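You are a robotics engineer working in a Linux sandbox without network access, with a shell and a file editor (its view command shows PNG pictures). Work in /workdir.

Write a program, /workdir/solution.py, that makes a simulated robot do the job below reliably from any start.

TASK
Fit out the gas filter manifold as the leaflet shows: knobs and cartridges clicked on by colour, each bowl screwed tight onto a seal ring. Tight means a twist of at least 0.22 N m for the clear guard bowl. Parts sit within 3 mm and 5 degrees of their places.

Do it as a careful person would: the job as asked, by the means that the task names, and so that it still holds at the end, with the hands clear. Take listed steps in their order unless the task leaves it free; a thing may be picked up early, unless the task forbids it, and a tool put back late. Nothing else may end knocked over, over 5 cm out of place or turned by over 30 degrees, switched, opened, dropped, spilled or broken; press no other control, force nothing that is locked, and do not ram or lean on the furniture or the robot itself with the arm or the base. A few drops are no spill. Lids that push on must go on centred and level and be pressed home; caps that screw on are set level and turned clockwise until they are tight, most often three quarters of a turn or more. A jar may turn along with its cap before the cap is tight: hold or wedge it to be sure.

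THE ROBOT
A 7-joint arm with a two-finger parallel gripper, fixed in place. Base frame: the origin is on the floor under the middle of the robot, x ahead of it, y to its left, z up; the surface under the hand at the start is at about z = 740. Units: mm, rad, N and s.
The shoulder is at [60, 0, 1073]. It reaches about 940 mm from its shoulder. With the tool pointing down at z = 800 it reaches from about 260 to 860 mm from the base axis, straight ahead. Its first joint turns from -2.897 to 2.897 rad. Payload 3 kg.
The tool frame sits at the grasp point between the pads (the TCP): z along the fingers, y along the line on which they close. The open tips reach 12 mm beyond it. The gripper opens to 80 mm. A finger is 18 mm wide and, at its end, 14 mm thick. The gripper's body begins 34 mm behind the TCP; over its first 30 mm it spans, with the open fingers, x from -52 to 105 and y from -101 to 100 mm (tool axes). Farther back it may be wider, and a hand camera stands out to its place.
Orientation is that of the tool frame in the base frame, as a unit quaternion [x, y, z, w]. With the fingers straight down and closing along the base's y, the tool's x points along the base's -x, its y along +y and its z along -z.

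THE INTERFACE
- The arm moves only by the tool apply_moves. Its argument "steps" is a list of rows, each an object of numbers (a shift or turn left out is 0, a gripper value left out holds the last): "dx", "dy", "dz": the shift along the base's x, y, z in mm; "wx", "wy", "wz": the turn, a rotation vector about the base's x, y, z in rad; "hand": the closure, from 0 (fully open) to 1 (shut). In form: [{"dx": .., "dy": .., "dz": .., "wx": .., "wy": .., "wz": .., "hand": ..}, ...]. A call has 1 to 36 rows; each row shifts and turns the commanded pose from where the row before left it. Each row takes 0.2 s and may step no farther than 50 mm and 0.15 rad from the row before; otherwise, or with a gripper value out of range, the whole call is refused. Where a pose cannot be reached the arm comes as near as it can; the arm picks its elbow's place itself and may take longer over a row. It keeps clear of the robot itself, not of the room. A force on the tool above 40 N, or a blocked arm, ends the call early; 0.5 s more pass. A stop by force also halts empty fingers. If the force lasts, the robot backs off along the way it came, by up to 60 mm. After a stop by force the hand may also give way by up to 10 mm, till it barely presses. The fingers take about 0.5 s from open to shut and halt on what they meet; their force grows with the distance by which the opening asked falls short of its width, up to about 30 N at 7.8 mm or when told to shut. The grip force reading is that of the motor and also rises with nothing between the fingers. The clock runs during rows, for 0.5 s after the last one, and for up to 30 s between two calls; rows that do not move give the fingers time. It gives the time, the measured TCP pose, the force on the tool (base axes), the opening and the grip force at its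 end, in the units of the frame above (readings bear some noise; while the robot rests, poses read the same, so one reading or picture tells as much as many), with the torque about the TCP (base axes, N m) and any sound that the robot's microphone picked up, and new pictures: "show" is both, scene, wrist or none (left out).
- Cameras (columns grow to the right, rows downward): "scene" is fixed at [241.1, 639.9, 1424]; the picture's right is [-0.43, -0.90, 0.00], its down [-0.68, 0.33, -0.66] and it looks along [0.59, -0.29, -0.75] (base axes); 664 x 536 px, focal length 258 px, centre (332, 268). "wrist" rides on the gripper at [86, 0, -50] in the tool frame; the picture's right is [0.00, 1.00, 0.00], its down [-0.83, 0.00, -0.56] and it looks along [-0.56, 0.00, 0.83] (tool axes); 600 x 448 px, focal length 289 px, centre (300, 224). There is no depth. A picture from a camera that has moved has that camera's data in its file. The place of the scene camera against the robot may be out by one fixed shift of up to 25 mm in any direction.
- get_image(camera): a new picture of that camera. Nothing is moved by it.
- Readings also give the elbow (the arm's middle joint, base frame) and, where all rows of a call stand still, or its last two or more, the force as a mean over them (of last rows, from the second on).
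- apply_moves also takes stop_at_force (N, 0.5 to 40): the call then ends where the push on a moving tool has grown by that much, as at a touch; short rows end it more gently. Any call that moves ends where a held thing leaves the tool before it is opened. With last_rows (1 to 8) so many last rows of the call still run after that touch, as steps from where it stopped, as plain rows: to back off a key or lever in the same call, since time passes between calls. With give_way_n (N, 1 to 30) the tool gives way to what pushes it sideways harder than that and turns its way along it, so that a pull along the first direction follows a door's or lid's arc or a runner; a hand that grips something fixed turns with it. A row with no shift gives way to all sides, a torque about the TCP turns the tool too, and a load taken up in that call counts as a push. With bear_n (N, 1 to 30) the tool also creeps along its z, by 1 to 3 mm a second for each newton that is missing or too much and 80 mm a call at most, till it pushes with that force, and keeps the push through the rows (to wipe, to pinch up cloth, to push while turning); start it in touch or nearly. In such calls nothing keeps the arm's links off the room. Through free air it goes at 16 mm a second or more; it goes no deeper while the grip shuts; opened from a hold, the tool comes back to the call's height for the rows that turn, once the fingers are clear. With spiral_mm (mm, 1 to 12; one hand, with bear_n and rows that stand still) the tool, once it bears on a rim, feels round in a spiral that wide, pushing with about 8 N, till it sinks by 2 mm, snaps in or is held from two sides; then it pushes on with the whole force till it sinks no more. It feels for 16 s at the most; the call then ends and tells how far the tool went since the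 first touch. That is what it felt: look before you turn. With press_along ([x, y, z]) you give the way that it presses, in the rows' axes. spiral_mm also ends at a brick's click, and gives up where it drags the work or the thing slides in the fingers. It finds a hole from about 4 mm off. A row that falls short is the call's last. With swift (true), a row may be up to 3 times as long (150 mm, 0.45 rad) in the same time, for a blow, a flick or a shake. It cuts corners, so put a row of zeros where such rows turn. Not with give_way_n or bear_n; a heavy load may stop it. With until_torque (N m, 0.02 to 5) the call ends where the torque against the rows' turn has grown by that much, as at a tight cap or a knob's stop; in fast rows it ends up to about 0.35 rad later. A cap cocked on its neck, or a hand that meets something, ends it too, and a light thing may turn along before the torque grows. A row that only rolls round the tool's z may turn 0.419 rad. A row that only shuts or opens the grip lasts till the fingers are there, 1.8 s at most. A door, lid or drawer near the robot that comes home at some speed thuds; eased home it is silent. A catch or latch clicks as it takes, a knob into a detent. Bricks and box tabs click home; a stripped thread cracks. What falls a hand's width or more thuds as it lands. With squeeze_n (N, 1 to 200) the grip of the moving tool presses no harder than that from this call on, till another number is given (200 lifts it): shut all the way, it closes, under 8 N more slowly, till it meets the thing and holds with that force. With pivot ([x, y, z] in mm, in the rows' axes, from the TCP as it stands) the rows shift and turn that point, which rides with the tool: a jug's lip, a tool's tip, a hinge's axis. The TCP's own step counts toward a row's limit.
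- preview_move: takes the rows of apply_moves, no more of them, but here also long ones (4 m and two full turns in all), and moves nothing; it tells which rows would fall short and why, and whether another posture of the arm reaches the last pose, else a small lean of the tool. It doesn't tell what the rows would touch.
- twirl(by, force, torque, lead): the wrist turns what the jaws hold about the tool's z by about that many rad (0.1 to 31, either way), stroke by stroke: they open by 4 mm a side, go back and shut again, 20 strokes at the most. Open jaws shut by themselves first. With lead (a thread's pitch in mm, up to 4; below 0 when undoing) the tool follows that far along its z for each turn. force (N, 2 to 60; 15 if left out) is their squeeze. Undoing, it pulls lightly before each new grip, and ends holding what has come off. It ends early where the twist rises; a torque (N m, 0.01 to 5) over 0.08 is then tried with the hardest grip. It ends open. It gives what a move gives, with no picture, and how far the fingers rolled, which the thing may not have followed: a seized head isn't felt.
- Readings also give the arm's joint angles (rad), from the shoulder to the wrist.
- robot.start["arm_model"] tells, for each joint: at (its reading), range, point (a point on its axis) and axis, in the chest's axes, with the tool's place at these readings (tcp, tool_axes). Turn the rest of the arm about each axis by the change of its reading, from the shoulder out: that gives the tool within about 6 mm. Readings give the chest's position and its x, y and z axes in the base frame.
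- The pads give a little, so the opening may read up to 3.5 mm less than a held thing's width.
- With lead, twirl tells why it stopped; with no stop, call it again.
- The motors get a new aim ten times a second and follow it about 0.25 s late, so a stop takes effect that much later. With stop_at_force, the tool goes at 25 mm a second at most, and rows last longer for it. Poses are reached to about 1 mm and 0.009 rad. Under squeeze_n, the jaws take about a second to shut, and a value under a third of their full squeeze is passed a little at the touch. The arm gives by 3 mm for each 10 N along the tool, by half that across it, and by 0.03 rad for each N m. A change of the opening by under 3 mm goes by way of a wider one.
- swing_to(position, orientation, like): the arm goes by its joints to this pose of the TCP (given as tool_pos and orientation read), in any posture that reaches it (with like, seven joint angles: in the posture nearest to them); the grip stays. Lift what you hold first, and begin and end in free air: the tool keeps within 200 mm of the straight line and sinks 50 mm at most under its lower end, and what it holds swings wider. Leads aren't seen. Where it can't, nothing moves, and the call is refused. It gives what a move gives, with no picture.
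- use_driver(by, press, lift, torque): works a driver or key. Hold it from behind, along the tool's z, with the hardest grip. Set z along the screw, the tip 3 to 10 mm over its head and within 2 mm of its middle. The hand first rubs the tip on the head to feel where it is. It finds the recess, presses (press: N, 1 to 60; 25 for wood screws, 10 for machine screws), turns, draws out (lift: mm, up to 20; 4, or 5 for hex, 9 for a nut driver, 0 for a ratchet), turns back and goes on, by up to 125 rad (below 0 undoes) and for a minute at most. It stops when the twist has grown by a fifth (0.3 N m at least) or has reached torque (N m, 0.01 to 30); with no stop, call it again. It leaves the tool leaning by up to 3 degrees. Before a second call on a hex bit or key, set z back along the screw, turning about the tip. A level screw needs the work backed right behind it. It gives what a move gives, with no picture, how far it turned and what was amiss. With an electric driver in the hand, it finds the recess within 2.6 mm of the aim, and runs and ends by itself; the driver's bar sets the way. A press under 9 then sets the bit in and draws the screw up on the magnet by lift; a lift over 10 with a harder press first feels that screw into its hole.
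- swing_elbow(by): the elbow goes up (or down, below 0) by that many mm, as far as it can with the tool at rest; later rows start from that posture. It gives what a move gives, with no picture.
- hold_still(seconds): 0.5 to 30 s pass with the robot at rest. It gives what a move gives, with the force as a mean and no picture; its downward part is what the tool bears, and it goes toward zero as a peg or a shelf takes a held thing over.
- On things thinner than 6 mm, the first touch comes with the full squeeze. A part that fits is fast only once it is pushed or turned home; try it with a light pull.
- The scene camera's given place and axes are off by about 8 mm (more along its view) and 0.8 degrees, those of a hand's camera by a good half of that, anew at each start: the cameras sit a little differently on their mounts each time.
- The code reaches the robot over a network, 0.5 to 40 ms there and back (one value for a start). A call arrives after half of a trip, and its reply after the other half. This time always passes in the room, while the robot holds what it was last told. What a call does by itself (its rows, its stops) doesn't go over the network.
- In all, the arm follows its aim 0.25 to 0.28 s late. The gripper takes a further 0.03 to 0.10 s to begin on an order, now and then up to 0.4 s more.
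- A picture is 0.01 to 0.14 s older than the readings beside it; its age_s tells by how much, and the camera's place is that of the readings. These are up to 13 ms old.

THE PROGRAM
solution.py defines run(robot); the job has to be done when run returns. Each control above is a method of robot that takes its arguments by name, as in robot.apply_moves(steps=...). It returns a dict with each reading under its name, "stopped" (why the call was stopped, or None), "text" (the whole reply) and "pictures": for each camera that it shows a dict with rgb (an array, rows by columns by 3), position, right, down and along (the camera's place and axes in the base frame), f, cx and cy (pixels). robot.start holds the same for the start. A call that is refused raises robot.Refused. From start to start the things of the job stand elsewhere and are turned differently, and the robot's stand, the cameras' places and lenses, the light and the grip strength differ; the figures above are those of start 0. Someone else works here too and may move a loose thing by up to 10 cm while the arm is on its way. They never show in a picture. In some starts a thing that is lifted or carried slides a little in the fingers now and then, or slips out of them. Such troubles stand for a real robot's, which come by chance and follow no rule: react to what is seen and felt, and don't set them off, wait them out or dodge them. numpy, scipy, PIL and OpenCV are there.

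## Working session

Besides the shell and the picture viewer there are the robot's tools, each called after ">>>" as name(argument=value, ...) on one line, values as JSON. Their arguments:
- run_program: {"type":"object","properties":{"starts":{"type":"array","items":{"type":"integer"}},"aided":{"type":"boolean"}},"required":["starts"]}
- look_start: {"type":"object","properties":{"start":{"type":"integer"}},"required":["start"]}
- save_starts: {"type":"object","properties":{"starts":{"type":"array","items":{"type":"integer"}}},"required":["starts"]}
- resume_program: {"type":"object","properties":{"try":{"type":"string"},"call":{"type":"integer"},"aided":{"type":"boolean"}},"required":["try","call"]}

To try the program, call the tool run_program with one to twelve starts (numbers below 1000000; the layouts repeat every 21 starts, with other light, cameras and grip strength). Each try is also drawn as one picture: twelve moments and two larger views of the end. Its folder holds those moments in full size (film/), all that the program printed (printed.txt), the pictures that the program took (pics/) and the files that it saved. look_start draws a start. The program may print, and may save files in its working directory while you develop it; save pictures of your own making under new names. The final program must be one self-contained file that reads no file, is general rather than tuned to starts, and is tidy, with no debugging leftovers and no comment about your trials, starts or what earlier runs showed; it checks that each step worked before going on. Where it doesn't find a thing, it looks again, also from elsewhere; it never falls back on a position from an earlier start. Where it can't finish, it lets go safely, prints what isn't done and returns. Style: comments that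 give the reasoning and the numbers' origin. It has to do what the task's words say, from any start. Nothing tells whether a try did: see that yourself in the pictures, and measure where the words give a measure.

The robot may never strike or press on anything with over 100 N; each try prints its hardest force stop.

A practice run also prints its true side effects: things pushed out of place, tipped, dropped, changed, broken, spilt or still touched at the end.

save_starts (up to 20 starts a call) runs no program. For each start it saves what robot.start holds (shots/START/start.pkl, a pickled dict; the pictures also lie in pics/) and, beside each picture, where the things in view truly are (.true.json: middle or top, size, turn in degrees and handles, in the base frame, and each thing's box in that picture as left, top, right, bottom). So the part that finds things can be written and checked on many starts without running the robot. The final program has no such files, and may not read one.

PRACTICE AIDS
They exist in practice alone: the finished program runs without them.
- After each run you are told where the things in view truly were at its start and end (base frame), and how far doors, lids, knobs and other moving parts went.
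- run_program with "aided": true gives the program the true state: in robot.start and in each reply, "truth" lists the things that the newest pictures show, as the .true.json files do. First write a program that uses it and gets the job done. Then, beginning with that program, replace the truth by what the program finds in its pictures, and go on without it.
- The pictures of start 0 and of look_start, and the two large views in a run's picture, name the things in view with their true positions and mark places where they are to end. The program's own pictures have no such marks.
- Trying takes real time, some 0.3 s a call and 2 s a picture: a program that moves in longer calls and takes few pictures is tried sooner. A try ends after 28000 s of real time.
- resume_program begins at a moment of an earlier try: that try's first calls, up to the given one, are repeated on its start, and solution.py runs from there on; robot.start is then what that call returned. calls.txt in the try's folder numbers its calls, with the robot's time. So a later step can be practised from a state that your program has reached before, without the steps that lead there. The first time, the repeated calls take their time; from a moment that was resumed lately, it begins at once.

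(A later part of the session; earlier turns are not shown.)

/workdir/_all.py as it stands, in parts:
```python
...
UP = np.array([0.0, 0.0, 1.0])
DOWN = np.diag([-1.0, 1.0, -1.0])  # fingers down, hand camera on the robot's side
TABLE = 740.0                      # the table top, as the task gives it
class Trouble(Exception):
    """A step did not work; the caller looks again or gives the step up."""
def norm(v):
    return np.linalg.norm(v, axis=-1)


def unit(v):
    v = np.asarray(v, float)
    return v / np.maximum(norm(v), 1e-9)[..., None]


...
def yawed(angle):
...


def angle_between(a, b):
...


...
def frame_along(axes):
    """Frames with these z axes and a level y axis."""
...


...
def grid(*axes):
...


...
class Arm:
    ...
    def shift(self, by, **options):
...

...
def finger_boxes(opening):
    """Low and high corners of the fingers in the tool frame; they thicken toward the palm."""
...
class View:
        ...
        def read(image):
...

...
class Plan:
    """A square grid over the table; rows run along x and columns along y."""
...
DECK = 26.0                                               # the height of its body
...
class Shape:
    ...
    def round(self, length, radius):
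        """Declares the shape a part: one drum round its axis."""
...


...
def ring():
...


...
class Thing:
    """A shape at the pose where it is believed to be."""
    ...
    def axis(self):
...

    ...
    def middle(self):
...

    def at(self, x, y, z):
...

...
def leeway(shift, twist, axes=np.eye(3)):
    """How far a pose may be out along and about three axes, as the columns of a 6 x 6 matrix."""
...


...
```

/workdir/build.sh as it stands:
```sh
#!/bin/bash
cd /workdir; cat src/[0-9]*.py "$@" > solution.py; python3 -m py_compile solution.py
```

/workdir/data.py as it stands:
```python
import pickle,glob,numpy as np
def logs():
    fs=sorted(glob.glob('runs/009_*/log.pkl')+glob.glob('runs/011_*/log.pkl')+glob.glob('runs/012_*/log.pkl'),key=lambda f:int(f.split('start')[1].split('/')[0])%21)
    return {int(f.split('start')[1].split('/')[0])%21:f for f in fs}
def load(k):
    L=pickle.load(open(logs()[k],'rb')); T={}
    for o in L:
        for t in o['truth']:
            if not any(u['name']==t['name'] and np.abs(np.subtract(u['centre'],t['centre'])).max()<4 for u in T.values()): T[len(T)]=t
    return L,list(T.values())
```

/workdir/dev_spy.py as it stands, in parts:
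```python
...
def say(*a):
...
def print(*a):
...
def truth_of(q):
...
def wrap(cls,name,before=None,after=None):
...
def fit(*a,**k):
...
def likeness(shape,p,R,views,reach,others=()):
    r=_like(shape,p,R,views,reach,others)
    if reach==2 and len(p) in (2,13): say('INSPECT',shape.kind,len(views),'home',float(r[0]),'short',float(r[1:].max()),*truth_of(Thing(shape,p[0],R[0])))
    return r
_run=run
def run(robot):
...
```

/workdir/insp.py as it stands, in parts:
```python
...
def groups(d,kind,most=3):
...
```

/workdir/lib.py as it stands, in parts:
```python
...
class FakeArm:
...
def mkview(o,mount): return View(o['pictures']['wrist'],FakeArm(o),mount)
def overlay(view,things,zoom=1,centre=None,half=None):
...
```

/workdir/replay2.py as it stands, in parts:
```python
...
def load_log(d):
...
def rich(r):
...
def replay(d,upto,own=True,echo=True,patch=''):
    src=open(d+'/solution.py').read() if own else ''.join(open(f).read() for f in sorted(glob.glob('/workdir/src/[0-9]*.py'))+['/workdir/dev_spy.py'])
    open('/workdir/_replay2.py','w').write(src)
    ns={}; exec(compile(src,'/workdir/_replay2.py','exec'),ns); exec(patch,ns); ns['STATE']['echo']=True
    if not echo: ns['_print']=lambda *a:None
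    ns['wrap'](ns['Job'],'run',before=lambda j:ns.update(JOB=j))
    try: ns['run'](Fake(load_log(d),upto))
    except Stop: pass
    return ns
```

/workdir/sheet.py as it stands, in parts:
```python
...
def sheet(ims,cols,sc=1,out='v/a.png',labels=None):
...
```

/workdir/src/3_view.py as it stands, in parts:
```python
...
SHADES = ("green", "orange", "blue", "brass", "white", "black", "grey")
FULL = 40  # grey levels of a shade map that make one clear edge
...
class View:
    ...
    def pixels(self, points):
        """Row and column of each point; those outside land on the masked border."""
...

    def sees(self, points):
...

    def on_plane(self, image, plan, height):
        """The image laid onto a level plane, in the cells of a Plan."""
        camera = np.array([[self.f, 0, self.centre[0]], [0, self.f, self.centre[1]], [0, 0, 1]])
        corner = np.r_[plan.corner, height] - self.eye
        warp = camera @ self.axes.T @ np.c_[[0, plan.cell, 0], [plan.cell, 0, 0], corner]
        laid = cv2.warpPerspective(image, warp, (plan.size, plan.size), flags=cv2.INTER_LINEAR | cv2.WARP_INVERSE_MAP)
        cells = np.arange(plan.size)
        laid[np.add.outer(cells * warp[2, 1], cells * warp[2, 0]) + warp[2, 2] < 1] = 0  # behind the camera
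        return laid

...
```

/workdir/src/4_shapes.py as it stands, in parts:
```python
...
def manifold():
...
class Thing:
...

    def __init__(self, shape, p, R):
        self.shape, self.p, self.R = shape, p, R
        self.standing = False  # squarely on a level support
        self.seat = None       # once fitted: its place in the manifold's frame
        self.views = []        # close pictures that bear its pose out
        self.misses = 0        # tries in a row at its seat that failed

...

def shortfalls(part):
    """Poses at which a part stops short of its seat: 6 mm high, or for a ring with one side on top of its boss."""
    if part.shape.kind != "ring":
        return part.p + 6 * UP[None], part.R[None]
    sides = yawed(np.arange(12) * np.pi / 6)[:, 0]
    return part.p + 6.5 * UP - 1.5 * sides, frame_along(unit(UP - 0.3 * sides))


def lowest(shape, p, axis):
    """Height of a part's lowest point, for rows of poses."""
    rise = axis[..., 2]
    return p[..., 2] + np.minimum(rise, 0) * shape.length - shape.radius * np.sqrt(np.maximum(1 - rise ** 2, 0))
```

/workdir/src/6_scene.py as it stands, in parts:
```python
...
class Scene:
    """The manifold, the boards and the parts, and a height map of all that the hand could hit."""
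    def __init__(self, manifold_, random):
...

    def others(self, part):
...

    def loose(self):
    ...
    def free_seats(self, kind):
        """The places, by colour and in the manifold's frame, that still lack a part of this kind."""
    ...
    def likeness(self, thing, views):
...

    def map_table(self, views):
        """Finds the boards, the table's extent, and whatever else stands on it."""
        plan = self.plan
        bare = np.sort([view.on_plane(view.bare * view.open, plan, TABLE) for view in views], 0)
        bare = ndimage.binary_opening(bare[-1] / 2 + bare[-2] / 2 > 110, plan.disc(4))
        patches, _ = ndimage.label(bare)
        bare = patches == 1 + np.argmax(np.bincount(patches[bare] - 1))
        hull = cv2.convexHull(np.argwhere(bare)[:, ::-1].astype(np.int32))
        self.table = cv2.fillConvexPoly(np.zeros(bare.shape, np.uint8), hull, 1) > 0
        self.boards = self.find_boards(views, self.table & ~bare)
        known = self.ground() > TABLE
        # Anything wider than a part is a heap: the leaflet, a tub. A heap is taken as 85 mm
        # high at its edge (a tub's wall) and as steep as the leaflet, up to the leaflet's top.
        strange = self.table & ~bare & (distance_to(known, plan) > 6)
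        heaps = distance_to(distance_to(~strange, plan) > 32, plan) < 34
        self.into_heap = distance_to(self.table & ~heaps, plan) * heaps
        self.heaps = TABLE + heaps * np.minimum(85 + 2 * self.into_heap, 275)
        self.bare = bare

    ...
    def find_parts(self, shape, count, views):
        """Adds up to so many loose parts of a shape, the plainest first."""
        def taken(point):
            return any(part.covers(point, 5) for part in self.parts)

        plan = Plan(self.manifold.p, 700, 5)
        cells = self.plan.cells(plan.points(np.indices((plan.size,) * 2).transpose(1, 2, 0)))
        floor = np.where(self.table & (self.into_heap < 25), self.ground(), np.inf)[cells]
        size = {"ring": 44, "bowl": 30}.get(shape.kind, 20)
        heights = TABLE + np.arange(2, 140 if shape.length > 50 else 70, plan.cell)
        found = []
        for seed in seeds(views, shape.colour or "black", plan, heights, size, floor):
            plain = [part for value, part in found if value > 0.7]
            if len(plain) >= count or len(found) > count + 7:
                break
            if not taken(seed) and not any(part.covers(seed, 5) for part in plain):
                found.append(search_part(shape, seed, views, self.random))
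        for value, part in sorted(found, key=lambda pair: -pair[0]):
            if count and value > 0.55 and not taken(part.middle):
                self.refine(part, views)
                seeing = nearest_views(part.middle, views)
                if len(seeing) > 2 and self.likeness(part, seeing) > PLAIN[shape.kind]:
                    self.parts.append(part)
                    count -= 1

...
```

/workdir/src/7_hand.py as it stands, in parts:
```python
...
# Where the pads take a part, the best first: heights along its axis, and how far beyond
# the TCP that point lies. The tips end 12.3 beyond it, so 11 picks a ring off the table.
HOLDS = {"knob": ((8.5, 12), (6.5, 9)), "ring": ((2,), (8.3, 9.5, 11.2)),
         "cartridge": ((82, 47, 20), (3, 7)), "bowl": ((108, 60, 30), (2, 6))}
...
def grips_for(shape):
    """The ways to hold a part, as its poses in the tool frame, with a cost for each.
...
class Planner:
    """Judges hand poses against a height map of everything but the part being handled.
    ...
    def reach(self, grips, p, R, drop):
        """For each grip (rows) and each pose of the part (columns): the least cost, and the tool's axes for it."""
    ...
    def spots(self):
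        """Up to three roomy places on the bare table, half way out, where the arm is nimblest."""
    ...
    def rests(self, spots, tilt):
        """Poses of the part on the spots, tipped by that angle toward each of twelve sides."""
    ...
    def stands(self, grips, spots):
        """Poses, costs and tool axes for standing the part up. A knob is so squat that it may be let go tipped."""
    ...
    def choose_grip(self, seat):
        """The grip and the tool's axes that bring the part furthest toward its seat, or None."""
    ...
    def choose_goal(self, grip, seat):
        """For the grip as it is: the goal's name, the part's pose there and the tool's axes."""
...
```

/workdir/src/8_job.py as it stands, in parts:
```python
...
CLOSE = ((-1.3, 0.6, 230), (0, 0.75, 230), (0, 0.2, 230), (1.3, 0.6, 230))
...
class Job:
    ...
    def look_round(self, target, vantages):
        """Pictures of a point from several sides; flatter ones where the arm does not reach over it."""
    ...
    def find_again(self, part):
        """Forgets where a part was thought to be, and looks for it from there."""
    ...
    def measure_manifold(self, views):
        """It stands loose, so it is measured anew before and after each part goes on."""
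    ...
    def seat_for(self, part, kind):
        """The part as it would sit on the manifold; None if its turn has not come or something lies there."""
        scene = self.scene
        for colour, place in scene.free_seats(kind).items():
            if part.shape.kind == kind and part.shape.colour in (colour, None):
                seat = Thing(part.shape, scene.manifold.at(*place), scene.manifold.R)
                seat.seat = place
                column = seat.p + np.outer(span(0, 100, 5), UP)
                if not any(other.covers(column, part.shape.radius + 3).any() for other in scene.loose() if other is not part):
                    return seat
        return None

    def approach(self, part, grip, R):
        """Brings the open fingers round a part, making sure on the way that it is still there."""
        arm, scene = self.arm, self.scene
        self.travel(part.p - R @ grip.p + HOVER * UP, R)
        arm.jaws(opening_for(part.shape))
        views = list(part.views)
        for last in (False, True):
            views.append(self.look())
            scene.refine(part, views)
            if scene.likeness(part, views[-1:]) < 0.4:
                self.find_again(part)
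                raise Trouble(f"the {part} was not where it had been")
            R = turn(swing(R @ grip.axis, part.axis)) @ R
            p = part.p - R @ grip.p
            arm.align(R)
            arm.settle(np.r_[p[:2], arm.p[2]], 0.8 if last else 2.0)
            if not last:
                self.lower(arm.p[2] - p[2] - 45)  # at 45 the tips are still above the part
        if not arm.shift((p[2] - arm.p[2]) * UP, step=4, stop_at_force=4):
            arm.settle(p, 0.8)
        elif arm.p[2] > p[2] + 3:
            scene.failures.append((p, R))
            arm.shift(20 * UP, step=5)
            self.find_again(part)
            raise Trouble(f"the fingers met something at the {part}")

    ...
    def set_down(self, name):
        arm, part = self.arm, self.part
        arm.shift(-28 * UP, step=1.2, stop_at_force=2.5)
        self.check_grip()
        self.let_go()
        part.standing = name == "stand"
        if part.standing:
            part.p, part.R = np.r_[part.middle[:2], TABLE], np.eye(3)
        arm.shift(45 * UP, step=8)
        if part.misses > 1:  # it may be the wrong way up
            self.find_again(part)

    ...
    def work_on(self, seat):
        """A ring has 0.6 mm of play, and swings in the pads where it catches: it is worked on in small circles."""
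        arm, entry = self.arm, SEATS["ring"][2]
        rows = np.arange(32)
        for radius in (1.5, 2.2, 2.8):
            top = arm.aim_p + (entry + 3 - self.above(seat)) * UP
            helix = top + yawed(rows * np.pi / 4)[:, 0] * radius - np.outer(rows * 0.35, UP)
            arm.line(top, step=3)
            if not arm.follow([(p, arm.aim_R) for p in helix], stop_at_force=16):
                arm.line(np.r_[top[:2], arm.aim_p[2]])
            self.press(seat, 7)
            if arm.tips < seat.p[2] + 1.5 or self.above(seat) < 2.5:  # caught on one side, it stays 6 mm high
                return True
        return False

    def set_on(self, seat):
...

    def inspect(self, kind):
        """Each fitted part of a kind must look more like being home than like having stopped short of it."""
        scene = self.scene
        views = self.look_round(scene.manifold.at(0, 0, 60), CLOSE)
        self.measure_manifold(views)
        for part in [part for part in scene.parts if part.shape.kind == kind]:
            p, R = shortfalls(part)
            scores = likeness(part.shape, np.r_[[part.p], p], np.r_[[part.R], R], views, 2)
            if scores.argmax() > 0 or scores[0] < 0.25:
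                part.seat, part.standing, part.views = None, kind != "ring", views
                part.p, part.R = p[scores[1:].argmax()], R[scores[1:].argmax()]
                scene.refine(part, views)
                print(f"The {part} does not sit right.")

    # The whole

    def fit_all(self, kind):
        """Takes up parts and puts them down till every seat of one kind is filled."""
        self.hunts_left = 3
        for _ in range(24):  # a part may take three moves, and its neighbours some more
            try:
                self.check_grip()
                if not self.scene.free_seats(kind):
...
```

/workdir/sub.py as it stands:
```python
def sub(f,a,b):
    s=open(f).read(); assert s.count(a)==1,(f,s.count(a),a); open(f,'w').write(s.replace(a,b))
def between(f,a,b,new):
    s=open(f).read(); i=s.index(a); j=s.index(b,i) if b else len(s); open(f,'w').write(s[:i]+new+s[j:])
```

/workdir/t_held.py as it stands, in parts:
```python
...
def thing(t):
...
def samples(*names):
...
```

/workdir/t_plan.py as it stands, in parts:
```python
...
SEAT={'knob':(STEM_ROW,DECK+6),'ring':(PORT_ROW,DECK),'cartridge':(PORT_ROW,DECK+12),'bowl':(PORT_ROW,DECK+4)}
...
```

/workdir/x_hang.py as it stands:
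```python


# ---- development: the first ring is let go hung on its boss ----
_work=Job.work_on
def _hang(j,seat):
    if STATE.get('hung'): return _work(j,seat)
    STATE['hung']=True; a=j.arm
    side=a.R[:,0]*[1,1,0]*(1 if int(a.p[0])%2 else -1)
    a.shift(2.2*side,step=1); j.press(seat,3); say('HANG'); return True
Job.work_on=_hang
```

```bash
cd /workdir && for s in 43 44 46 49 53 54 55 57 59 60 62; do echo == $s; awk '/INSPECT ring/{f=1} f' runs/019_start$s/notes.txt | grep "PICK\|PRINT Try\|gripped\|SEATED\|GOAL" | cut -c1-100 | head -4; done; grep -h "40 N\|above 40\|force on the tool rose\|blocked" runs/019_*/notes.txt | cut -c1-160
```

```text
== 43
[ 232    402] PICK ring [25.0, 88.0, 32.0] slant -15 [-0.5, 0.0, 13.1] R606 out-0.1 sd-0.0 roll0.4
[ 380    624] PRINT Trying again: the ring is not in the fingers.
[ 521    841] PICK ring [28.0, -87.0, 35.0] slant 0 [0.0, 0.0, 10.3] R544 out-0.4 sd-0.1 roll0.2
[ 536    870]  gripped w 41.90 grip [0.1, 0.0, 10.5]
== 44
[ 238    408] PICK ring [25.0, 88.0, 32.0] slant -15 [-0.5, 0.0, 13.1] R582 out-0.1 sd0.0 roll-0.1
[ 267    453] PRINT Trying again: the ring is caught.
[ 267    453] PICK ring [25.0, -88.0, 33.0] slant -15 [-0.5, 0.0, 13.1] R530 out-0.0 sd0.0 roll-0.8
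[ 293    493] PRINT Trying again: the ring is not in the fingers.
== 46
[ 241    422] PICK ring [23.0, -87.0, 35.0] slant -15 [-0.5, 0.0, 13.1] R590 out0.1 sd-0.1 roll-0.8
[ 254    448]  gripped w 41.00 grip [-0.7, 0.0, 12.0]
[ 254    448] GOAL stand [-150.0, 116.0, 2.0] 0
[ 264    465] PICK ring [25.0, 0.0, 30.0] slant -15 [-0.5, 0.0, 13.1] R605 out-0.1 sd-0.0 roll0.1
== 49
[ 278    479] PICK ring [25.0, 88.0, 31.0] slant -15 [-0.5, 0.0, 13.1] R649 out-0.2 sd-0.0 roll0.0
[ 290    500]  gripped w 40.10 grip [0.4, -0.0, 14.7]
[ 290    500] GOAL stand [-151.0, 22.0, 2.0] 0
[ 300    516] PICK ring [25.0, -0.0, 31.0] slant -15 [-0.5, 0.0, 13.1] R613 out-0.0 sd0.0 roll-0.1
== 53
[ 316    569] PICK ring [25.0, 89.0, 32.0] slant -15 [-0.5, 0.0, 13.1] R627 out-0.1 sd-0.0 roll0.4
[ 340    603] PRINT Trying again: the ring is not in the fingers.
[ 340    603] PICK ring [25.0, 0.0, 31.0] slant -15 [-0.5, 0.0, 13.1] R597 out-0.1 sd-0.0 roll0.3
[ 366    642] PRINT Trying again: the ring is not in the fingers.
== 54
[ 264    434] PICK ring [27.0, -87.0, 35.0] slant 0 [0.0, 0.0, 10.3] R607 out-0.4 sd-0.1 roll0.2
[ 276    456]  gripped w 42.10 grip [0.3, 0.0, 10.6]
[ 276    456] GOAL stand [-152.0, 75.0, 2.0] 0
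[ 285    471] PICK ring [25.0, 0.0, 30.0] slant -15 [-0.5, 0.0, 13.1] R627 out-0.2 sd-0.1 roll0.4
== 55
[ 278    500] PICK ring [25.0, -88.0, 34.0] slant -15 [-0.5, 0.0, 13.1] R553 out-0.0 sd0.0 roll-1.4
[ 290    524]  gripped w 41.50 grip [-0.8, 0.0, 13.3]
[ 290    524] GOAL stand [-151.0, 98.0, 2.0] 0
[ 299    540] PICK ring [25.0, -0.0, 31.0] slant -15 [-0.5, 0.0, 13.1] R588 out-0.1 sd0.0 roll-0.2
== 57
[ 314    555] PICK ring [25.0, 88.0, 31.0] slant 0 [0.0, 0.0, 13.2] R668 out0.2 sd0.1 roll0.5
[ 327    576]  gripped w 40.20 grip [0.3, 0.0, 13.4]
[ 327    576] GOAL stand [-152.0, 76.0, 2.0] 0
[ 336    590] PICK ring [25.0, 0.0, 29.0] slant 0 [0.0, 0.0, 13.2] R650 out0.0 sd-0.0 roll-1.0
== 59
[ 232    393] PICK ring [26.0, 89.0, 32.0] slant -15 [-0.5, 0.0, 13.1] R624 out-0.0 sd-0.0 roll0.7
[ 322    518] PRINT Trying again: the ring is not in the fingers.
[ 322    518] PICK ring [26.0, -89.0, 34.0] slant 15 [0.5, 0.0, 13.1] R595 out-0.1 sd0.0 roll-0.2
[ 332    540]  gripped w 41.70 grip [0.6, 0.0, 12.9]
== 60
[ 229    403] PICK ring [27.0, -88.0, 35.0] slant 0 [0.0, 0.0, 10.3] R557 out-0.4 sd0.1 roll-0.2
[ 240    425]  gripped w 41.50 grip [-0.3, -0.0, 10.6]
[ 240    425] GOAL stand [-152.0, 98.0, 2.0] 0
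[ 249    441] PICK ring [25.0, 88.0, 32.0] slant -15 [-0.5, 0.0, 13.1] R631 out-0.1 sd-0.0 roll0.2
== 62
[ 238    415] PICK ring [26.0, -90.0, 35.0] slant 0 [0.0, 0.0, 10.3] R589 out-0.1 sd0.4 roll-1.3
[ 247    437]  gripped w 41.20 grip [-0.1, 0.0, 9.7]
[ 247    437] GOAL stand [-151.0, 90.0, 2.0] 0
[ 256    453] PICK ring [25.0, 89.0, 31.0] slant -15 [-0.5, 0.0, 13.1] R649 out-0.1 sd-0.0 roll0.4
[ 481    823] stop apply_moves stopped in row 1: the force on the tool passed its limit at 40 N (the  [-0.1, -0.2, -1.1] z 778.50
[ 985   1645] stop apply_moves stopped in row 13: the force on the tool passed its limit at 40 N (the [-0.5, -0.4, 0.3] z 752.30
[1026   1704] stop apply_moves stopped in row 12: the force on the tool passed its limit at 40 N (the [0.0, -0.9, 0.2] z 752.60
[1021   1587] stop apply_moves stopped in row 1: the force on the tool passed its limit at 40 N (the  [-0.5, -0.6, 0.6] z 778.40
[1107   1704] stop apply_moves stopped in row 11: the force on the tool passed its limit at 40 N (the [0.8, -0.2, -1.1] z 778.30
```

```bash
cd /workdir && cat > t_k48.py <<'EOF'
from insp import *
def crops(d,calls,name,half=30,zoom=3):
    notes=open(d+'/notes.txt').read().splitlines(); L=load_log(d)
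    m=re.search(r'mount (\[.*?\]) (\[.*?\])',next(l for l in notes if 'SURVEY' in l)); mount=np.r_[eval(m[1]),np.array(eval(m[2]))/1000]
    ims=[];lab=[]
    for i,(_,k,r) in enumerate(L):
        if any(a<=i<=b for a,b in calls) and isinstance(r,dict) and 'wrist' in r['pictures']:
            t=[t for t in r['truth'] if name in t['name']]
            if t: ims.append(overlay(mkview(rich(r),mount),[],zoom,np.array(t[0]['centre'],float),half)); lab.append((i,t[0]['tilt']))
    return ims,lab
if __name__=='__main__':
    ims,lab=crops('runs/019_start48',[(96,136),(174,186)],'orange valve'); sheet(ims,7,1,labels=lab)
EOF
python3 t_k48.py; for s in 53 55 60; do grep -B4 "at 40 N" runs/019_start$s/notes.txt | grep -v "like\|held" | cut -c1-140; done | head -24
```

```text
[ 474    809]   manifold moved [-0.0, -0.0, 0.0] share [79.0, 77.0] err [-0.6, 0.5, 0.0]
[ 476    811]   insert miss [0.1, 0.2, 0.3]
[ 480    822] stop apply_moves stopped in row 8: the force on the tool changed by as much as was aske [0.7, -0.4, 0.6] z 778.30
[ 480    822]   above -0.60 tips -0.11
[ 481    823] stop apply_moves stopped in row 1: the force on the tool passed its limit at 40 N (the  [-0.1, -0.2, -1.1] z 778.50
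[ 978   1634] PRINT Trying again: the ring did not go onto its seat.
[ 978   1634] GOAL stand [-151.0, 98.0, 2.0] 0
[ 985   1645] stop apply_moves stopped in row 13: the force on the tool passed its limit at 40 N (the [-0.5, -0.4, 0.3] z 752.30
--
[1019   1686]  found ring [-151.0, 97.0, 2.0] True err [0.5, 0.3, 0.0] tilt 0.00 / 0 missing 1
[1019   1686] PICK ring [-151.0, 97.0, 2.0] slant 0 [0.0, 0.0, 13.2] R500 out0.0 sd0.0 roll-0.0
[1026   1704] stop apply_moves stopped in row 12: the force on the tool passed its limit at 40 N (the [0.0, -0.9, 0.2] z 752.60
[1012   1571] PRINT Trying again: the ring is not in the fingers.
[1012   1571] PICK ring [27.0, -87.0, 28.0] slant 0 [0.0, 0.0, 13.2] R554 out0.0 sd0.0 roll-0.1
[1021   1587] stop apply_moves stopped in row 1: the force on the tool passed its limit at 40 N (the  [-0.5, -0.6, 0.6] z 778.40
--
[1097   1688] SEATED ring
[1097   1688] PICK ring [28.0, -87.0, 28.0] slant 0 [0.0, 0.0, 13.2] R554 out0.0 sd0.0 roll-0.1
[1107   1704] stop apply_moves stopped in row 11: the force on the tool passed its limit at 40 N (the [0.8, -0.2, -1.1] z 778.30
```

View /workdir/v/a.png

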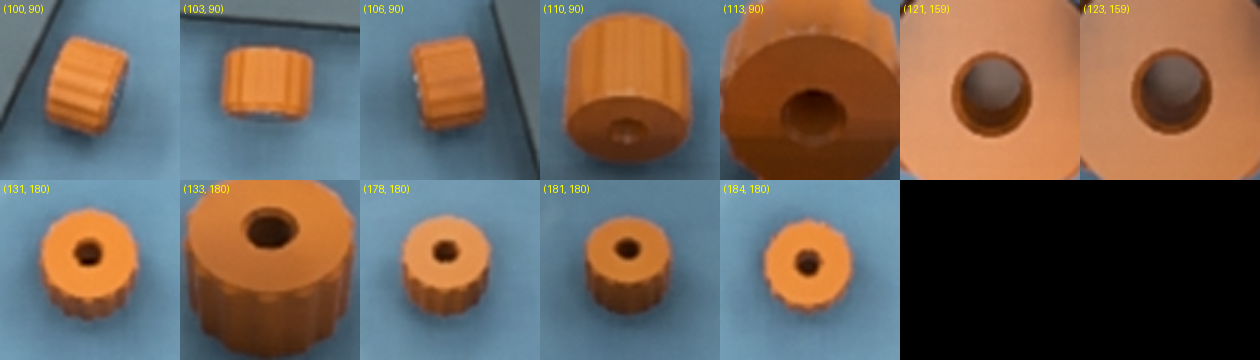

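```bash
cd /workdir && cat > calls.py <<'EOF'
import pickle,sys,numpy as np
L=pickle.load(open(f'runs/{sys.argv[1]}/log.pkl','rb'))
for i in range(int(sys.argv[2]),int(sys.argv[3])+1):
    n,k,r=L[i]
    if n=='preview_move': continue
    st=k.get('steps',[]); d=np.round([sum(s.get(a,0) for s in st) for a in ('dx','dy','dz')],1).tolist()
    print(i,n[:5],len(st),d,st[-1].get('hand','') if st else '',{a:b for a,b in k.items() if a!='steps'},'->',r['tool_pos'],r['contact_force'],'w',r['gripper_width'],(r['stopped'] or '')[11:120],r.get('heard',''))
EOF
python3 calls.py 019_start53 477 482; python3 calls.py 019_start55 984 986;  python3 calls.py 019_start55 1025 1028; python3 -c "
import pickle
L=pickle.load(open('runs/019_start55/log.pkl','rb')); print(L[985][2]['text'][:900])"
```

```text
477 apply 1 [0.0, 0.0, -2.3]  {} -> [632.1, 71.6, 793.1] [-0.4, -0.2, 0.1] w 41.8  
478 apply 32 [1.1, 1.1, -10.9]  {'stop_at_force': 16} -> [633.2, 71.7, 783.4] [-1.8, -3.1, 1.6] w 41.8  
479 apply 1 [-1.1, -1.1, 0.0]  {} -> [632.5, 71.3, 783.2] [3.1, -1.6, -0.4] w 41.8  
480 apply 17 [0.0, 0.0, -16.4]  {'stop_at_force': 7} -> [632.5, 71.4, 778.3] [0.7, -0.4, 0.6] w 41.8 row 8: the force on the tool changed by as much as was asked; the commanded pose now lies on the row's line,  
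481 apply 1 [0, 0, 0] 0.30000000000000004 {} -> [632.2, 71.2, 778.5] [-0.1, -0.2, -1.1] w 46.4 row 1: the force on the tool passed its limit at 40 N (the readings are from after the stop); the commanded p 
482 apply 7 [0.0, 0.0, 50.0]  {} -> [633.1, 71.3, 828.3] [0.2, 0.4, 1.1] w 46.4  
984 apply 1 [0.0, 0.0, 0.0]  {'show': 'wrist'} -> [408.8, 357.2, 766.2] [0.4, 0.2, -0.3] w 40.9  
985 apply 24 [0.0, 0.0, -28.0]  {'stop_at_force': 2.5} -> [409.0, 357.5, 752.3] [-0.5, -0.4, 0.3] w 40.9 row 13: the force on the tool passed its limit at 40 N (the readings are from after the stop); the commanded  
986 apply 1 [0, 0, 0] 0.30000000000000004 {} -> [409.1, 357.5, 752.3] [0.0, 0.2, -0.3] w 56.0  
1025 apply 1 [0.0, 0.0, 0.0]  {'show': 'wrist'} -> [409.4, 357.0, 799.7] [-0.2, 0.2, 0.4] w 56.0  
1026 apply 12 [0.0, 0.0, -46.5]  {'stop_at_force': 4} -> [408.9, 357.2, 752.6] [0.0, -0.9, 0.2] w 56.0 row 12: the force on the tool passed its limit at 40 N (the readings are from after the stop); the commanded  
1027 apply 1 [0, 0, 0] 1.0 {} -> [408.9, 357.2, 752.5] [-1.0, 1.0, 1.2] w 40.7  
1028 apply 8 [0.0, 0.0, 15.0]  {'stop_at_force': 12} -> [408.9, 357.0, 767.1] [0.7, 0.5, -0.7] w 40.7  
t: 1645.2
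tool_pos: [409.0, 357.5, 752.3]
orientation: [-0.383, 0.924, -0.001, 0.002]
contact_force: [-0.5, -0.4, 0.3]
ft_torque: [0.06, 0.05, 0.01]
gripper_width: 40.9
gripper_force: 21.6
joint angles: [0.6, 0.527, 0.154, 2.342, -0.288, 0.286, 0.223]
elbow: [237.2, 138.1, 1305.6]
joints allow a turn about the tool's z of: [2.793, -4.363]
chest position: [0.1, -0.1, 1073.3]
chest axes: [[1.0, 0.0, 0.0], [0.0, 1.0, 0.0], [0.0, 0.0, 1.0]]
stops so far: 1, the hardest at 40 N
stopped in row 13: the force on the tool passed its limit at 40 N (the readings are from after the stop); the commanded pose is now the measured one
```

```bash
cd /workdir && cat > t_tp.py <<'EOF'
from lib import *
import re,glob
rows=[]
for d in sorted(glob.glob('runs/019_*')):
    L=pickle.load(open(d+'/log.pkl','rb'))
    for l in open(d+'/notes.txt'):
        m=re.search(r'PICK ring \[(.*?)\] slant (\S+)',l)
        if m and eval(m[1])[2]<3:
            n=int(l[1:5]); i=next((i for i in range(n+1,min(n+25,len(L))) if L[i][1].get('steps',[{}])[0].get('hand')==1.0),None)
            if i is None: continue
            a=FakeArm(L[i][2]); tips=min((a.p + grid(*zip(*box)) @ a.R.T)[:, 2].min() for box in finger_boxes(a.width))
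            st=[L[k][2]['stopped'][11:60] for k in range(i-4,i+2) if L[k][2].get('stopped')]
            rows.append((round(tips-740,1),int(m[2]),a.width,L[i+1][2]['gripper_width'],len(st),any('limit' in s for s in st)))
rows.sort(); print(len(rows)); print(' | '.join(' '.join(map(str,r)) for r in rows[:8]+rows[8::5]+rows[-6:])); print('bad',[r for r in rows if not 39<r[3]<43])
EOF
python3 t_tp.py; grep -h -B12 "ring did not go" runs/019_start{55,59,60}/notes.txt | grep "above\|did not" | cut -c1-70 | head -16
```

```text
25
0.0 0 40.5 40.5 0 False | 0.0 0 40.7 40.7 1 True | -0.0 0 41.2 41.2 0 False | 0.2 0 40.8 40.8 0 False | 0.2 0 41.0 41.0 0 False | 0.2 0 41.1 41.1 0 False | 0.2 0 41.8 41.8 0 False | 0.2 0 41.8 41.8 0 False | 0.3 0 41.6 41.6 0 False | 0.5 0 41.6 41.6 0 False | 0.9 0 40.7 40.7 0 False | 1.7 0 41.6 41.6 0 False | 0.9 0 42.1 42.1 0 False | 1.0 0 40.1 40.1 0 False | 1.0 0 41.5 41.5 0 False | 1.4 0 40.4 40.4 0 False | 1.7 0 41.6 41.6 0 False | 2.3 0 41.1 41.1 0 False
bad []
[ 762   1250]   above 3.20 tips 3.93
[ 766   1261]   above 3.20 tips 3.93
[ 770   1272]   above 3.30 tips 4.03
[ 771   1274] PRINT Trying again: the ring did not go onto its seat.
[ 784   1293]   above 3.20 tips 3.93
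[ 788   1304]   above 3.20 tips 3.93
[ 792   1314]   above 3.10 tips 3.83
[ 793   1316] PRINT Trying again: the ring did not go onto its seat.
[ 855   1415]   above 3.70 tips 3.85
[ 859   1425]   above 3.80 tips 3.99
[ 863   1436]   above 3.90 tips 4.02
[ 864   1438] PRINT Trying again: the ring did not go onto its seat.
[ 876   1456]   above 3.50 tips 3.68
[ 880   1467]   above 3.70 tips 3.92
[ 884   1477]   above 3.60 tips 3.78
[ 885   1479] PRINT Trying again: the ring did not go onto its seat.
```

```bash
cd /workdir && python3 - <<'EOF'
from sub import *
S='src/6_scene.py'; J='src/8_job.py'
sub(S,'''    def map_table(self, views):''','''    def is_home(self, part, views):
        """Whether the pictures show a part at its seat, and not short of it."""
        if part.shape.kind != "ring":  # unclicked or unscrewed, it would stand 6 mm higher
            home, high = likeness(part.shape, part.p + np.outer([0, 6], UP), np.array([part.R] * 2), views, 2)
            return home > max(high, 0.25)
        # A ring's boss hides its far side. So its near side must be black, and no spot
        # over the boss's rim black from all sides, as it is where the ring has caught.
        sides = yawed(np.arange(24) * np.pi / 12)[:, 0]
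        seat = part.p + 19.3 * sides + 2.5 * UP
        over = np.concatenate([part.p + radius * sides + height * UP for radius, height in grid([14, 16, 18], [13, 15])])
        near = [view.black(seat)[view.sees(seat) & (sides @ unit(view.eye - part.p) > 0.15)] for view in views]
        caught = np.all([view.black(over) | ~view.sees(over) for view in views], 0)
        return sum(map(len, near)) > 15 and np.concatenate(near).mean() > 0.75 and caught.sum() < 3

    def map_table(self, views):''')
sub('src/3_view.py','''    def on_plane(self''','''    def black(self, points):
        """The boards read up to 2.5 edges on that map, black plastic 3.3 or more."""
        return self.maps[(SHADES.index("black"), *self.pixels(points))] > 2.8 * FULL

    def on_plane(self''')
EOF
cat > t_insp.py <<'EOF'
from insp import *
out=[]
for s in sys.argv[1:]:
  for n,V,M,T in groups('runs/019_start'+s,'ring',5):
    S=Scene(M,None)
    for y in (-88,0,88):
        q=Thing(ring(),M.at(25,y,DECK),M.R); part=q; views=V
        t=min((t for t in T if t['name'].endswith('ring')),key=lambda t:norm(q.middle-t['centre']))
        sides = yawed(np.arange(24) * np.pi / 12)[:, 0]
        seat = part.p + 19.3 * sides + 2.5 * UP
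        over = np.concatenate([part.p + radius * sides + height * UP for radius, height in grid([14, 16, 18], [13, 15])])
        near = [view.black(seat)[view.sees(seat) & (sides @ unit(view.eye - part.p) > 0.15)] for view in views]
        caught = np.all([view.black(over) | ~view.sees(over) for view in views], 0)
        out.append((s,n,y,t['tilt'],round(t['centre'][2]-q.middle[2]),sum(map(len, near)),np.concatenate(near).mean().round(2),caught.sum(),S.is_home(q,V)))
  for n,V,M,T in groups('runs/019_start'+s,'knob',1):
    S=Scene(M,None); out.append((s,n,'empty',99,99,0,0,0,[S.is_home(Thing(ring(),M.at(25,y,DECK),M.R),V) for y in (-88,0,88)]))
pickle.dump(out,open(f'v/insp{sys.argv[1]}.pkl','wb'))
EOF
export OMP_NUM_THREADS=1 OPENBLAS_NUM_THREADS=1
python3 t_insp.py 43 44 46 49 53 54 & python3 t_insp.py 55 57 59 60 62; wait; python3 -c "
import pickle
O=pickle.load(open('v/insp43.pkl','rb'))+pickle.load(open('v/insp55.pkl','rb'))
f=lambda o:' '.join(map(str,o))
S=[o for o in O if o[3]<3 and abs(o[4])<2]; H=[o for o in O if o not in S and o[2]!='empty']
print(len(S),'seated',min(o[5] for o in S),min(o[6] for o in S),max(o[7] for o in S),all(o[8] for o in S))
print(len(H),'other'); [print(f(o)) for o in H]; print('empty',any(any(o[8]) for o in O if o[2]=='empty'))
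C=pickle.load(open('v/ghost_018_start0.pkl','rb'))+pickle.load(open('v/ghost_018_start9.pkl','rb'))
print('knob ghosts not at cartridges',sorted([(round(c['l'],2),round(c['v'],2),c['n'],c['near'][0].split()[-1]) for c in C if c['kind']=='knob' and c['real']>15 and c['n']>2 and 'cartridge' not in c['near'][0]])[::-1][:6])"
```

```text
72 seated 34 0.95 0 True
9 other
43 232 -88 21 8 35 0.2 23 False
46 241 -88 21 8 37 0.89 37 False
49 278 -88 21 7 35 0.23 23 False
54 264 -88 21 7 35 0.23 24 False
55 278 -88 17 6 35 0.94 19 False
57 314 -88 18 6 36 0.14 18 False
59 232 -88 19 7 36 0.11 15 False
60 229 -88 21 7 34 0.18 16 False
62 238 -88 22 7 33 0.18 19 False
empty False
knob ghosts not at cartridges [(np.float64(0.62), np.float64(0.62), 6, 'manifold'), (np.float64(0.6), np.float64(0.57), 6, 'manifold'), (np.float64(0.56), np.float64(0.59), 6, 'manifold'), (np.float64(0.56), np.float64(0.56), 4, 'ring'), (np.float64(0.55), np.float64(0.62), 6, 'manifold'), (np.float64(0.55), np.float64(0.58), 4, 'manifold')]
```

```bash
cd /workdir && python3 - <<'EOF'
from sub import *
S='src/6_scene.py'; J='src/8_job.py'; H='src/7_hand.py'
sub(S,'caught.sum() < 3','caught.sum() < 6')
between('src/4_shapes.py','def shortfalls(part):','def lowest(','')
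between(J,'    def inspect(self, kind):','    # The whole','''    def inspect(self, kind):
        """Looks the fitted parts of a kind over. One that is not home counts as loose again."""
        scene = self.scene
        views = self.look_round(scene.manifold.at(0, 0, 60), CLOSE)
        if len(views) < 3:
            raise Trouble("the manifold cannot be seen from all sides")
        self.measure_manifold(views)
        for part in [part for part in scene.parts if part.shape.kind == kind]:
            if not scene.is_home(part, views):
                self.find_again(part)
                raise Trouble(f"the {part} does not sit right")

''')
sub(S,'''        """Adds up to so many loose parts of a shape, the plainest first."""
''','''        """Adds up to so many parts of a shape, the plainest first."""
''')
sub(S,'''        plan = Plan(self.manifold.p, 700, 5)
''','''        for seat in self.free_seats("ring").values() if shape.kind == "ring" else ():
            part = Thing(shape, self.manifold.at(*seat), self.manifold.R, seat)
            if count and not taken(part.middle) and self.is_home(part, views):  # a ring can fall into place
                self.parts.append(part)
                count -= 1
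        plan = Plan(self.manifold.p, 700, 5)
''')
sub('src/4_shapes.py','''    def __init__(self, shape, p, R):
        self.shape, self.p, self.R = shape, p, R
        self.standing = False  # squarely on a level support
        self.seat = None       # once''','''    def __init__(self, shape, p, R, seat=None):
        self.shape, self.p, self.R = shape, p, R
        self.standing = False  # squarely on a level support
        self.seat = seat       # once''')
sub(J,'''                seat = Thing(part.shape, scene.manifold.at(*place), scene.manifold.R)
                seat.seat = place
''','''                seat = Thing(part.shape, scene.manifold.at(*place), scene.manifold.R, place)
''')
# which way up
sub(S,'''    def is_home(self''','''    def seems_reversed(self, part, views):
        """A knob or cartridge has much the same outline either way up; its white dot or label tells."""
        if not part.shape.colour:
            return False
        p, R = np.array([part.p, part.at(0, 0, part.shape.length)]), np.array([part.R, part.R @ DOWN])
        held, reversed_ = likeness(part.shape, p, R, views, 2.5, self.others(part))
        return reversed_ > held + 0.06

    def is_home(self''')
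sub(J,'''                raise Trouble(f"the {part} was not where it had been")
''','''                raise Trouble(f"the {part} was not where it had been")
            if not last and scene.seems_reversed(part, views[-1:]):
                part.p, part.R, part.standing = part.at(0, 0, part.shape.length), part.R @ DOWN, False
                part.views = views
                raise Trouble(f"the {part} is the other way round")
''')
sub(H,'''HOLDS = {"knob": ((8.5, 12), (6.5, 9)), "ring": ((2,), (8.3, 9.5, 11.2)),''','''HOLDS = {"knob": ((8.5, 12, 5), (6.5, 9)), "ring": ((2,), (8.3, 9.5, 11.7)),''')
sub(H,'so 11 picks a ring off the table.','so 11.7 picks a ring off the table.')
sub(J,'''        arm.shift(-28 * UP, step=1.2, stop_at_force=2.5)
''','''        arm.shift(-min(28, arm.tips - TABLE - 1.5) * UP, step=1.2, stop_at_force=2.5)
''')
sub(J,'''  # caught on one side, it stays 6 mm high
                return True
''','''  # caught on one side, it stays 6 mm high
                arm.shift(1.2 * UP)  # the tips are not to scrape the deck as they open
                return True
''')
sub('dev_spy.py',"if reach==2 and len(p) in (2,13): say('INSPECT',shape.kind,len(views),'home',float(r[0]),'short',float(r[1:].max()),*truth_of(Thing(shape,p[0],R[0])))",
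 "if len(p)==2: say('INSPECT' if reach==2 else '  flip',shape.kind,len(views),'home',float(r[0]),'short',float(r[1:].max()),*truth_of(Thing(shape,p[0],R[0])))")
sub('dev_spy.py',"_run=run","wrap(Scene,'is_home',after=lambda s,r,q,v:q.shape.kind=='ring' and (r or q in s.parts) and say('INSPECT ring',len(v),r,*truth_of(q)))\n_run=run")
EOF
cat t_plan.py; cat > t_flip.py <<'EOF'
from t_held import *
import collections
acc=collections.defaultdict(list); prev=None
for s in samples(*[f'018_start{k}' for k in (0,5,8,9,14,16,19)]):
    first=s['caller']=='approach' and not (prev and prev['caller']=='approach' and s['n']-prev['n']<9); prev=s
    if not first: continue
    v=mkview(s['reply'],s['mount']); a=FakeArm(s['reply']); S=Scene(thing(s['manifold']),None); S.parts=[thing(t) for t in s['parts']]
    q=min(S.loose(),key=lambda q:norm((q.middle-a.p)[:2]))
    if not q.shape.colour: continue
    fit(q,[v],leeway([3,3,0],0),S.others(q))
    p, R = np.array([q.p, q.at(0, 0, q.shape.length)]), np.array([q.R, q.R @ DOWN])
    h,r=likeness(q.shape,p,R,[v],2.5,S.others(q)); acc[q.shape.kind,q.standing].append(round(float(h-r),2))
for k,v in acc.items(): print(k,sorted(v))
EOF
python3 t_flip.py
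```

```text
from lib import *
cal=pickle.load(open('cal.pkl','rb'))
def scene(k):
    d=pickle.load(open(f'v/scene{k}.pkl','rb')); mount,p,R=cal[k]
    S=Scene(Thing(manifold(),p,R),np.random.default_rng(0))
    for a in('table','into_heap','heaps','bare'): setattr(S,a,d[a])
    S.boards=[Thing(board(a,b,c),p,R) for a,b,c,p,R in d['boards']]
    for a,c,p,R in pickle.load(open(f'v/parts{k}.pkl','rb')):
        if a=='board': continue
        t=Thing({'knob':knob,'cartridge':cartridge}[a](c) if c else {'bowl':bowl,'ring':ring}[a](),p,R)
        if t.axis[2]>0.97: t.standing=True; t.R=np.eye(3); t.p[2]=758 if a=='ring' else t.p[2]
        S.parts.append(t)
    return S,Kinematics(d['start'])
SEAT={'knob':(STEM_ROW,DECK+6),'ring':(PORT_ROW,DECK),'cartridge':(PORT_ROW,DECK+12),'bowl':(PORT_ROW,DECK+4)}
def desc(K,p,R):
    po=K.polar(p,R); q,s=K.solve(p[None],R[None])
    return f"R{po[1]:.0f} out{-po[4]:.1f} sd{po[3]:.1f} roll{po[5]:.1f} s{s[0]:.1f}"

if __name__=='__main__':
  for k in map(int,sys.argv[1:]):
    S,K=scene(k); t0=time.time(); out=[]
    def move(q,seat):
        P=Planner(S,K,q); g=P.choose_grip(seat)
        if g is None: return None
        grip,R=g; name,goal,R2=P.choose_goal(grip,seat if q.standing else None)
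        sl=np.degrees(np.arctan2(-grip.axis[0],-grip.axis[2])); h=-grip.p[0]/grip.axis[0] if abs(grip.axis[0])>.01 else grip.p[2]
        if name!='seat' or abs(sl)>1:
            l=(goal.middle-S.manifold.p)@S.manifold.R
            out.append(f"   {'' if seat else 'ASIDE '}{q} sl{sl:.0f} h{h:.0f} [{desc(K,q.p-R@grip.p,R)}] -> {name} {np.degrees(np.arccos(goal.axis[2])):.0f} ({l[0]:.0f},{l[1]:.0f}) [{desc(K,goal.p-R2@grip.p,R2)}]")
        q.p,q.R,q.standing=goal.p,goal.R,name!='lay'
        if name=='stand': q.R=np.eye(3); q.p[2]=TABLE
        q.fitted=name=='seat'
        return name
    for q in S.parts:
        if not q.standing and min(norm(q.middle-S.manifold.at(24,y,26)) for y in (-88,0,88))<150: move(q,None)
    for kind in SEAT:
        free=list(STATIONS)
        for it in range(12):
            todo=sorted([q for q in S.parts if q.shape.kind==kind and not q.fitted],key=lambda q:(not q.standing,norm(q.p-K.shoulder)))
            if not todo: break
            for q in todo:
                c=q.shape.colour or free[0]
                r=move(q,Thing(q.shape,S.manifold.at(SEAT[kind][0],STATIONS[c],SEAT[kind][1]),S.manifold.R))
                if r=='seat': free.remove(c)
                if r: break
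            else:
                for o in sorted([o for o in S.others(todo[0]) if not o.fitted],key=lambda o:norm(o.middle-todo[0].middle)-o.middle[2]):
                    if norm(o.middle-todo[0].middle)<170 and move(o,None): break
        else: out.append(f'   !! {kind} loops')
    print(k,round(time.time()-t0),'s'); print('\n'.join(out),flush=True)
('knob', True) [0.21, 0.21, 0.21, 0.21, 0.21, 0.21, 0.21, 0.21, 0.21, 0.21, 0.21, 0.21, 0.21, 0.21, 0.21, 0.21, 0.21, 0.21, 0.21, 0.21, 0.21]
('cartridge', True) [0.01, 0.01, 0.04, 0.08, 0.09, 0.1, 0.12, 0.13, 0.13, 0.13, 0.14, 0.14, 0.14, 0.14, 0.14, 0.15, 0.15, 0.15, 0.15]
('cartridge', False) [0.23, 0.23, 0.23, 0.23, 0.23, 0.23, 0.25, 0.25, 0.25, 0.26, 0.27, 0.28]
('knob', False) [0.21, 0.21]
```

```bash
cd /workdir && python3 - <<'EOF'
from sub import *
H='src/7_hand.py'
between(H,'''        if self.part.shape.kind != "ring":  # last''','    def choose_grip','''        if self.part.shape.kind == "ring":
            return
        # Last, it is laid so that the next grip can stand it up. From head down the hand
        # may not turn it all the way, and lets it go 0.3 rad short: it then falls flat.
        flat = self.rests(spots, np.pi / 2)
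        next_grips = [grip for grip in grips_for(self.part.shape)[0] if angle_between(grip.axis, -UP) < 1.4]
        onward = self.stands(next_grips, spots[:1])[2].min(1, initial=np.inf, keepdims=True)
        onward = (self.reach(next_grips, *flat, -0.8)[0] + onward).min(0)
        for poses in (flat, self.rests(spots, np.pi / 2 + 0.3)):
            cost, tool = self.reach(grips, *poses, 3)
            yield "lay", *poses, cost + onward, tool

''')
EOF
cat > t_inv.py <<'EOF'
from t_plan import *
for k in map(int,sys.argv[1:]):
  for kind in ('knob','cartridge','bowl'):
    for where,tilt,yaw in (((-150,110),np.pi,0),((-140,-200),np.pi,0),((-150,40),np.pi/2,0),((-150,40),np.pi/2,np.pi),((-150,40),np.pi/2,np.pi/2)):
        S,K=scene(k); q=next(q for q in S.parts if q.shape.kind==kind); out=[]; t0=time.time()
        ax=S.manifold.R@[np.sin(tilt)*np.cos(yaw),np.sin(tilt)*np.sin(yaw),np.cos(tilt)]
        q.R=frame_along(ax); q.p=S.manifold.at(*where,0)-ax*q.shape.length/2; q.p[2]+=TABLE-lowest(q.shape,q.p,ax); q.standing=False
        S.parts=[o for o in S.parts if o is q or norm((o.middle-q.middle)[:2])>90]
        for it in range(5):
            seat=Thing(q.shape,S.manifold.at(SEAT[kind][0],0,SEAT[kind][1]),S.manifold.R)
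            P=Planner(S,K,q); g=P.choose_grip(seat)
            if g is None: out.append('NONE'); break
            grip,R=g; name,goal,R2=P.choose_goal(grip,seat if q.standing else None)
            out.append(f"sl{np.degrees(np.arctan2(-grip.axis[0],-grip.axis[2])):.0f} {name}{np.degrees(np.arccos(goal.axis[2])):.0f}")
            if name=='seat': break
            m=goal.middle; q.standing=name=='stand'
            ax=UP if q.standing else unit(goal.axis*[1,1,0]); q.R=frame_along(ax); q.p=m-ax*q.shape.length/2; q.p[2]+=TABLE-lowest(q.shape,q.p,ax)
        print(k,kind,where,round(np.degrees(tilt)),round(np.degrees(yaw)),' > '.join(out),round(time.time()-t0),flush=True)
EOF
export OMP_NUM_THREADS=1 OPENBLAS_NUM_THREADS=1; python3 t_inv.py 6 > v/o1 & python3 t_inv.py 4 > v/o2; wait; cat v/o1 v/o2
```

```text
6 knob (-150, 110) 180 0 sl135 lay107 > sl45 stand17 > sl-0 seat0 55
6 knob (-140, -200) 180 0 sl135 lay107 > sl45 stand17 > sl-0 seat0 57
6 knob (-150, 40) 90 0 sl-75 stand32 > sl-0 seat0 8
6 knob (-150, 40) 90 180 sl-75 stand32 > sl-0 seat0 6
6 knob (-150, 40) 90 90 sl60 stand32 > sl-0 seat0 5
6 cartridge (-150, 110) 180 0 sl-150 lay107 > sl45 stand0 > sl-0 seat0 12
6 cartridge (-140, -200) 180 0 sl-150 lay107 > sl45 stand0 > sl-0 seat0 13
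6 cartridge (-150, 40) 90 0 sl75 lay90 > sl45 stand0 > sl-0 seat0 18
6 cartridge (-150, 40) 90 180 sl-105 lay90 > sl45 stand0 > sl-0 seat0 17
6 cartridge (-150, 40) 90 90 sl75 lay90 > sl45 stand0 > sl-0 seat0 16
6 bowl (-150, 110) 180 0 sl-135 lay90 > sl45 stand0 > sl-0 seat0 14
6 bowl (-140, -200) 180 0 sl-135 lay90 > sl45 stand0 > sl-0 seat0 13
6 bowl (-150, 40) 90 0 sl75 lay90 > sl45 stand0 > sl-0 seat0 21
6 bowl (-150, 40) 90 180 sl-105 lay90 > sl45 stand0 > sl-0 seat0 18
6 bowl (-150, 40) 90 90 sl45 stand0 > sl-0 seat0 3
4 knob (-150, 110) 180 0 sl135 lay107 > sl45 stand17 > sl-0 seat0 78
4 knob (-140, -200) 180 0 NONE 28
4 knob (-150, 40) 90 0 sl60 stand32 > sl-0 seat0 7
4 knob (-150, 40) 90 180 sl-105 lay90 > sl-60 stand17 > sl-0 seat0 84
4 knob (-150, 40) 90 90 sl60 stand32 > sl-0 seat0 6
4 cartridge (-150, 110) 180 0 sl135 lay107 > sl45 stand0 > sl-0 seat0 17
4 cartridge (-140, -200) 180 0 sl135 lay107 > sl45 stand0 > sl-0 seat0 16
4 cartridge (-150, 40) 90 0 sl75 lay90 > sl45 stand0 > sl-0 seat0 17
4 cartridge (-150, 40) 90 180 sl-105 lay90 > sl45 stand0 > sl-0 seat0 17
4 cartridge (-150, 40) 90 90 sl75 lay90 > sl45 stand0 > sl-0 seat0 15
4 bowl (-150, 110) 180 0 sl-135 lay90 > sl45 stand0 > sl-0 seat0 13
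4 bowl (-140, -200) 180 0 sl-135 lay90 > sl45 stand0 > sl-0 seat0 12
4 bowl (-150, 40) 90 0 sl75 lay90 > sl45 stand0 > sl-0 seat0 22
4 bowl (-150, 40) 90 180 sl-105 lay90 > sl45 stand0 > sl-0 seat0 22
4 bowl (-150, 40) 90 90 sl45 stand0 > sl-0 seat0 3
```

```bash
cd /workdir && python3 - <<'EOF'
from sub import *
H='src/7_hand.py'
between(H,'''        # Last, it is laid so''','        flat = self','''        # Last, it is laid so that the next grip can stand it up. From head down the hand may not turn
        # it all the way, and lets it go 0.3 rad short, to fall flat; or first takes it to where there is room.
''')
sub(H,'''        for poses in (flat, self.rests(spots, np.pi / 2 + 0.3)):
''','''        for poses in (flat, self.rests(spots, np.pi / 2 + 0.3), self.rests(spots, np.pi)):
''')
EOF
./build.sh dev_spy.py x_hang.py; python3 -m pyflakes solution.py 2>/dev/null | head
```

```text
(no output)
```

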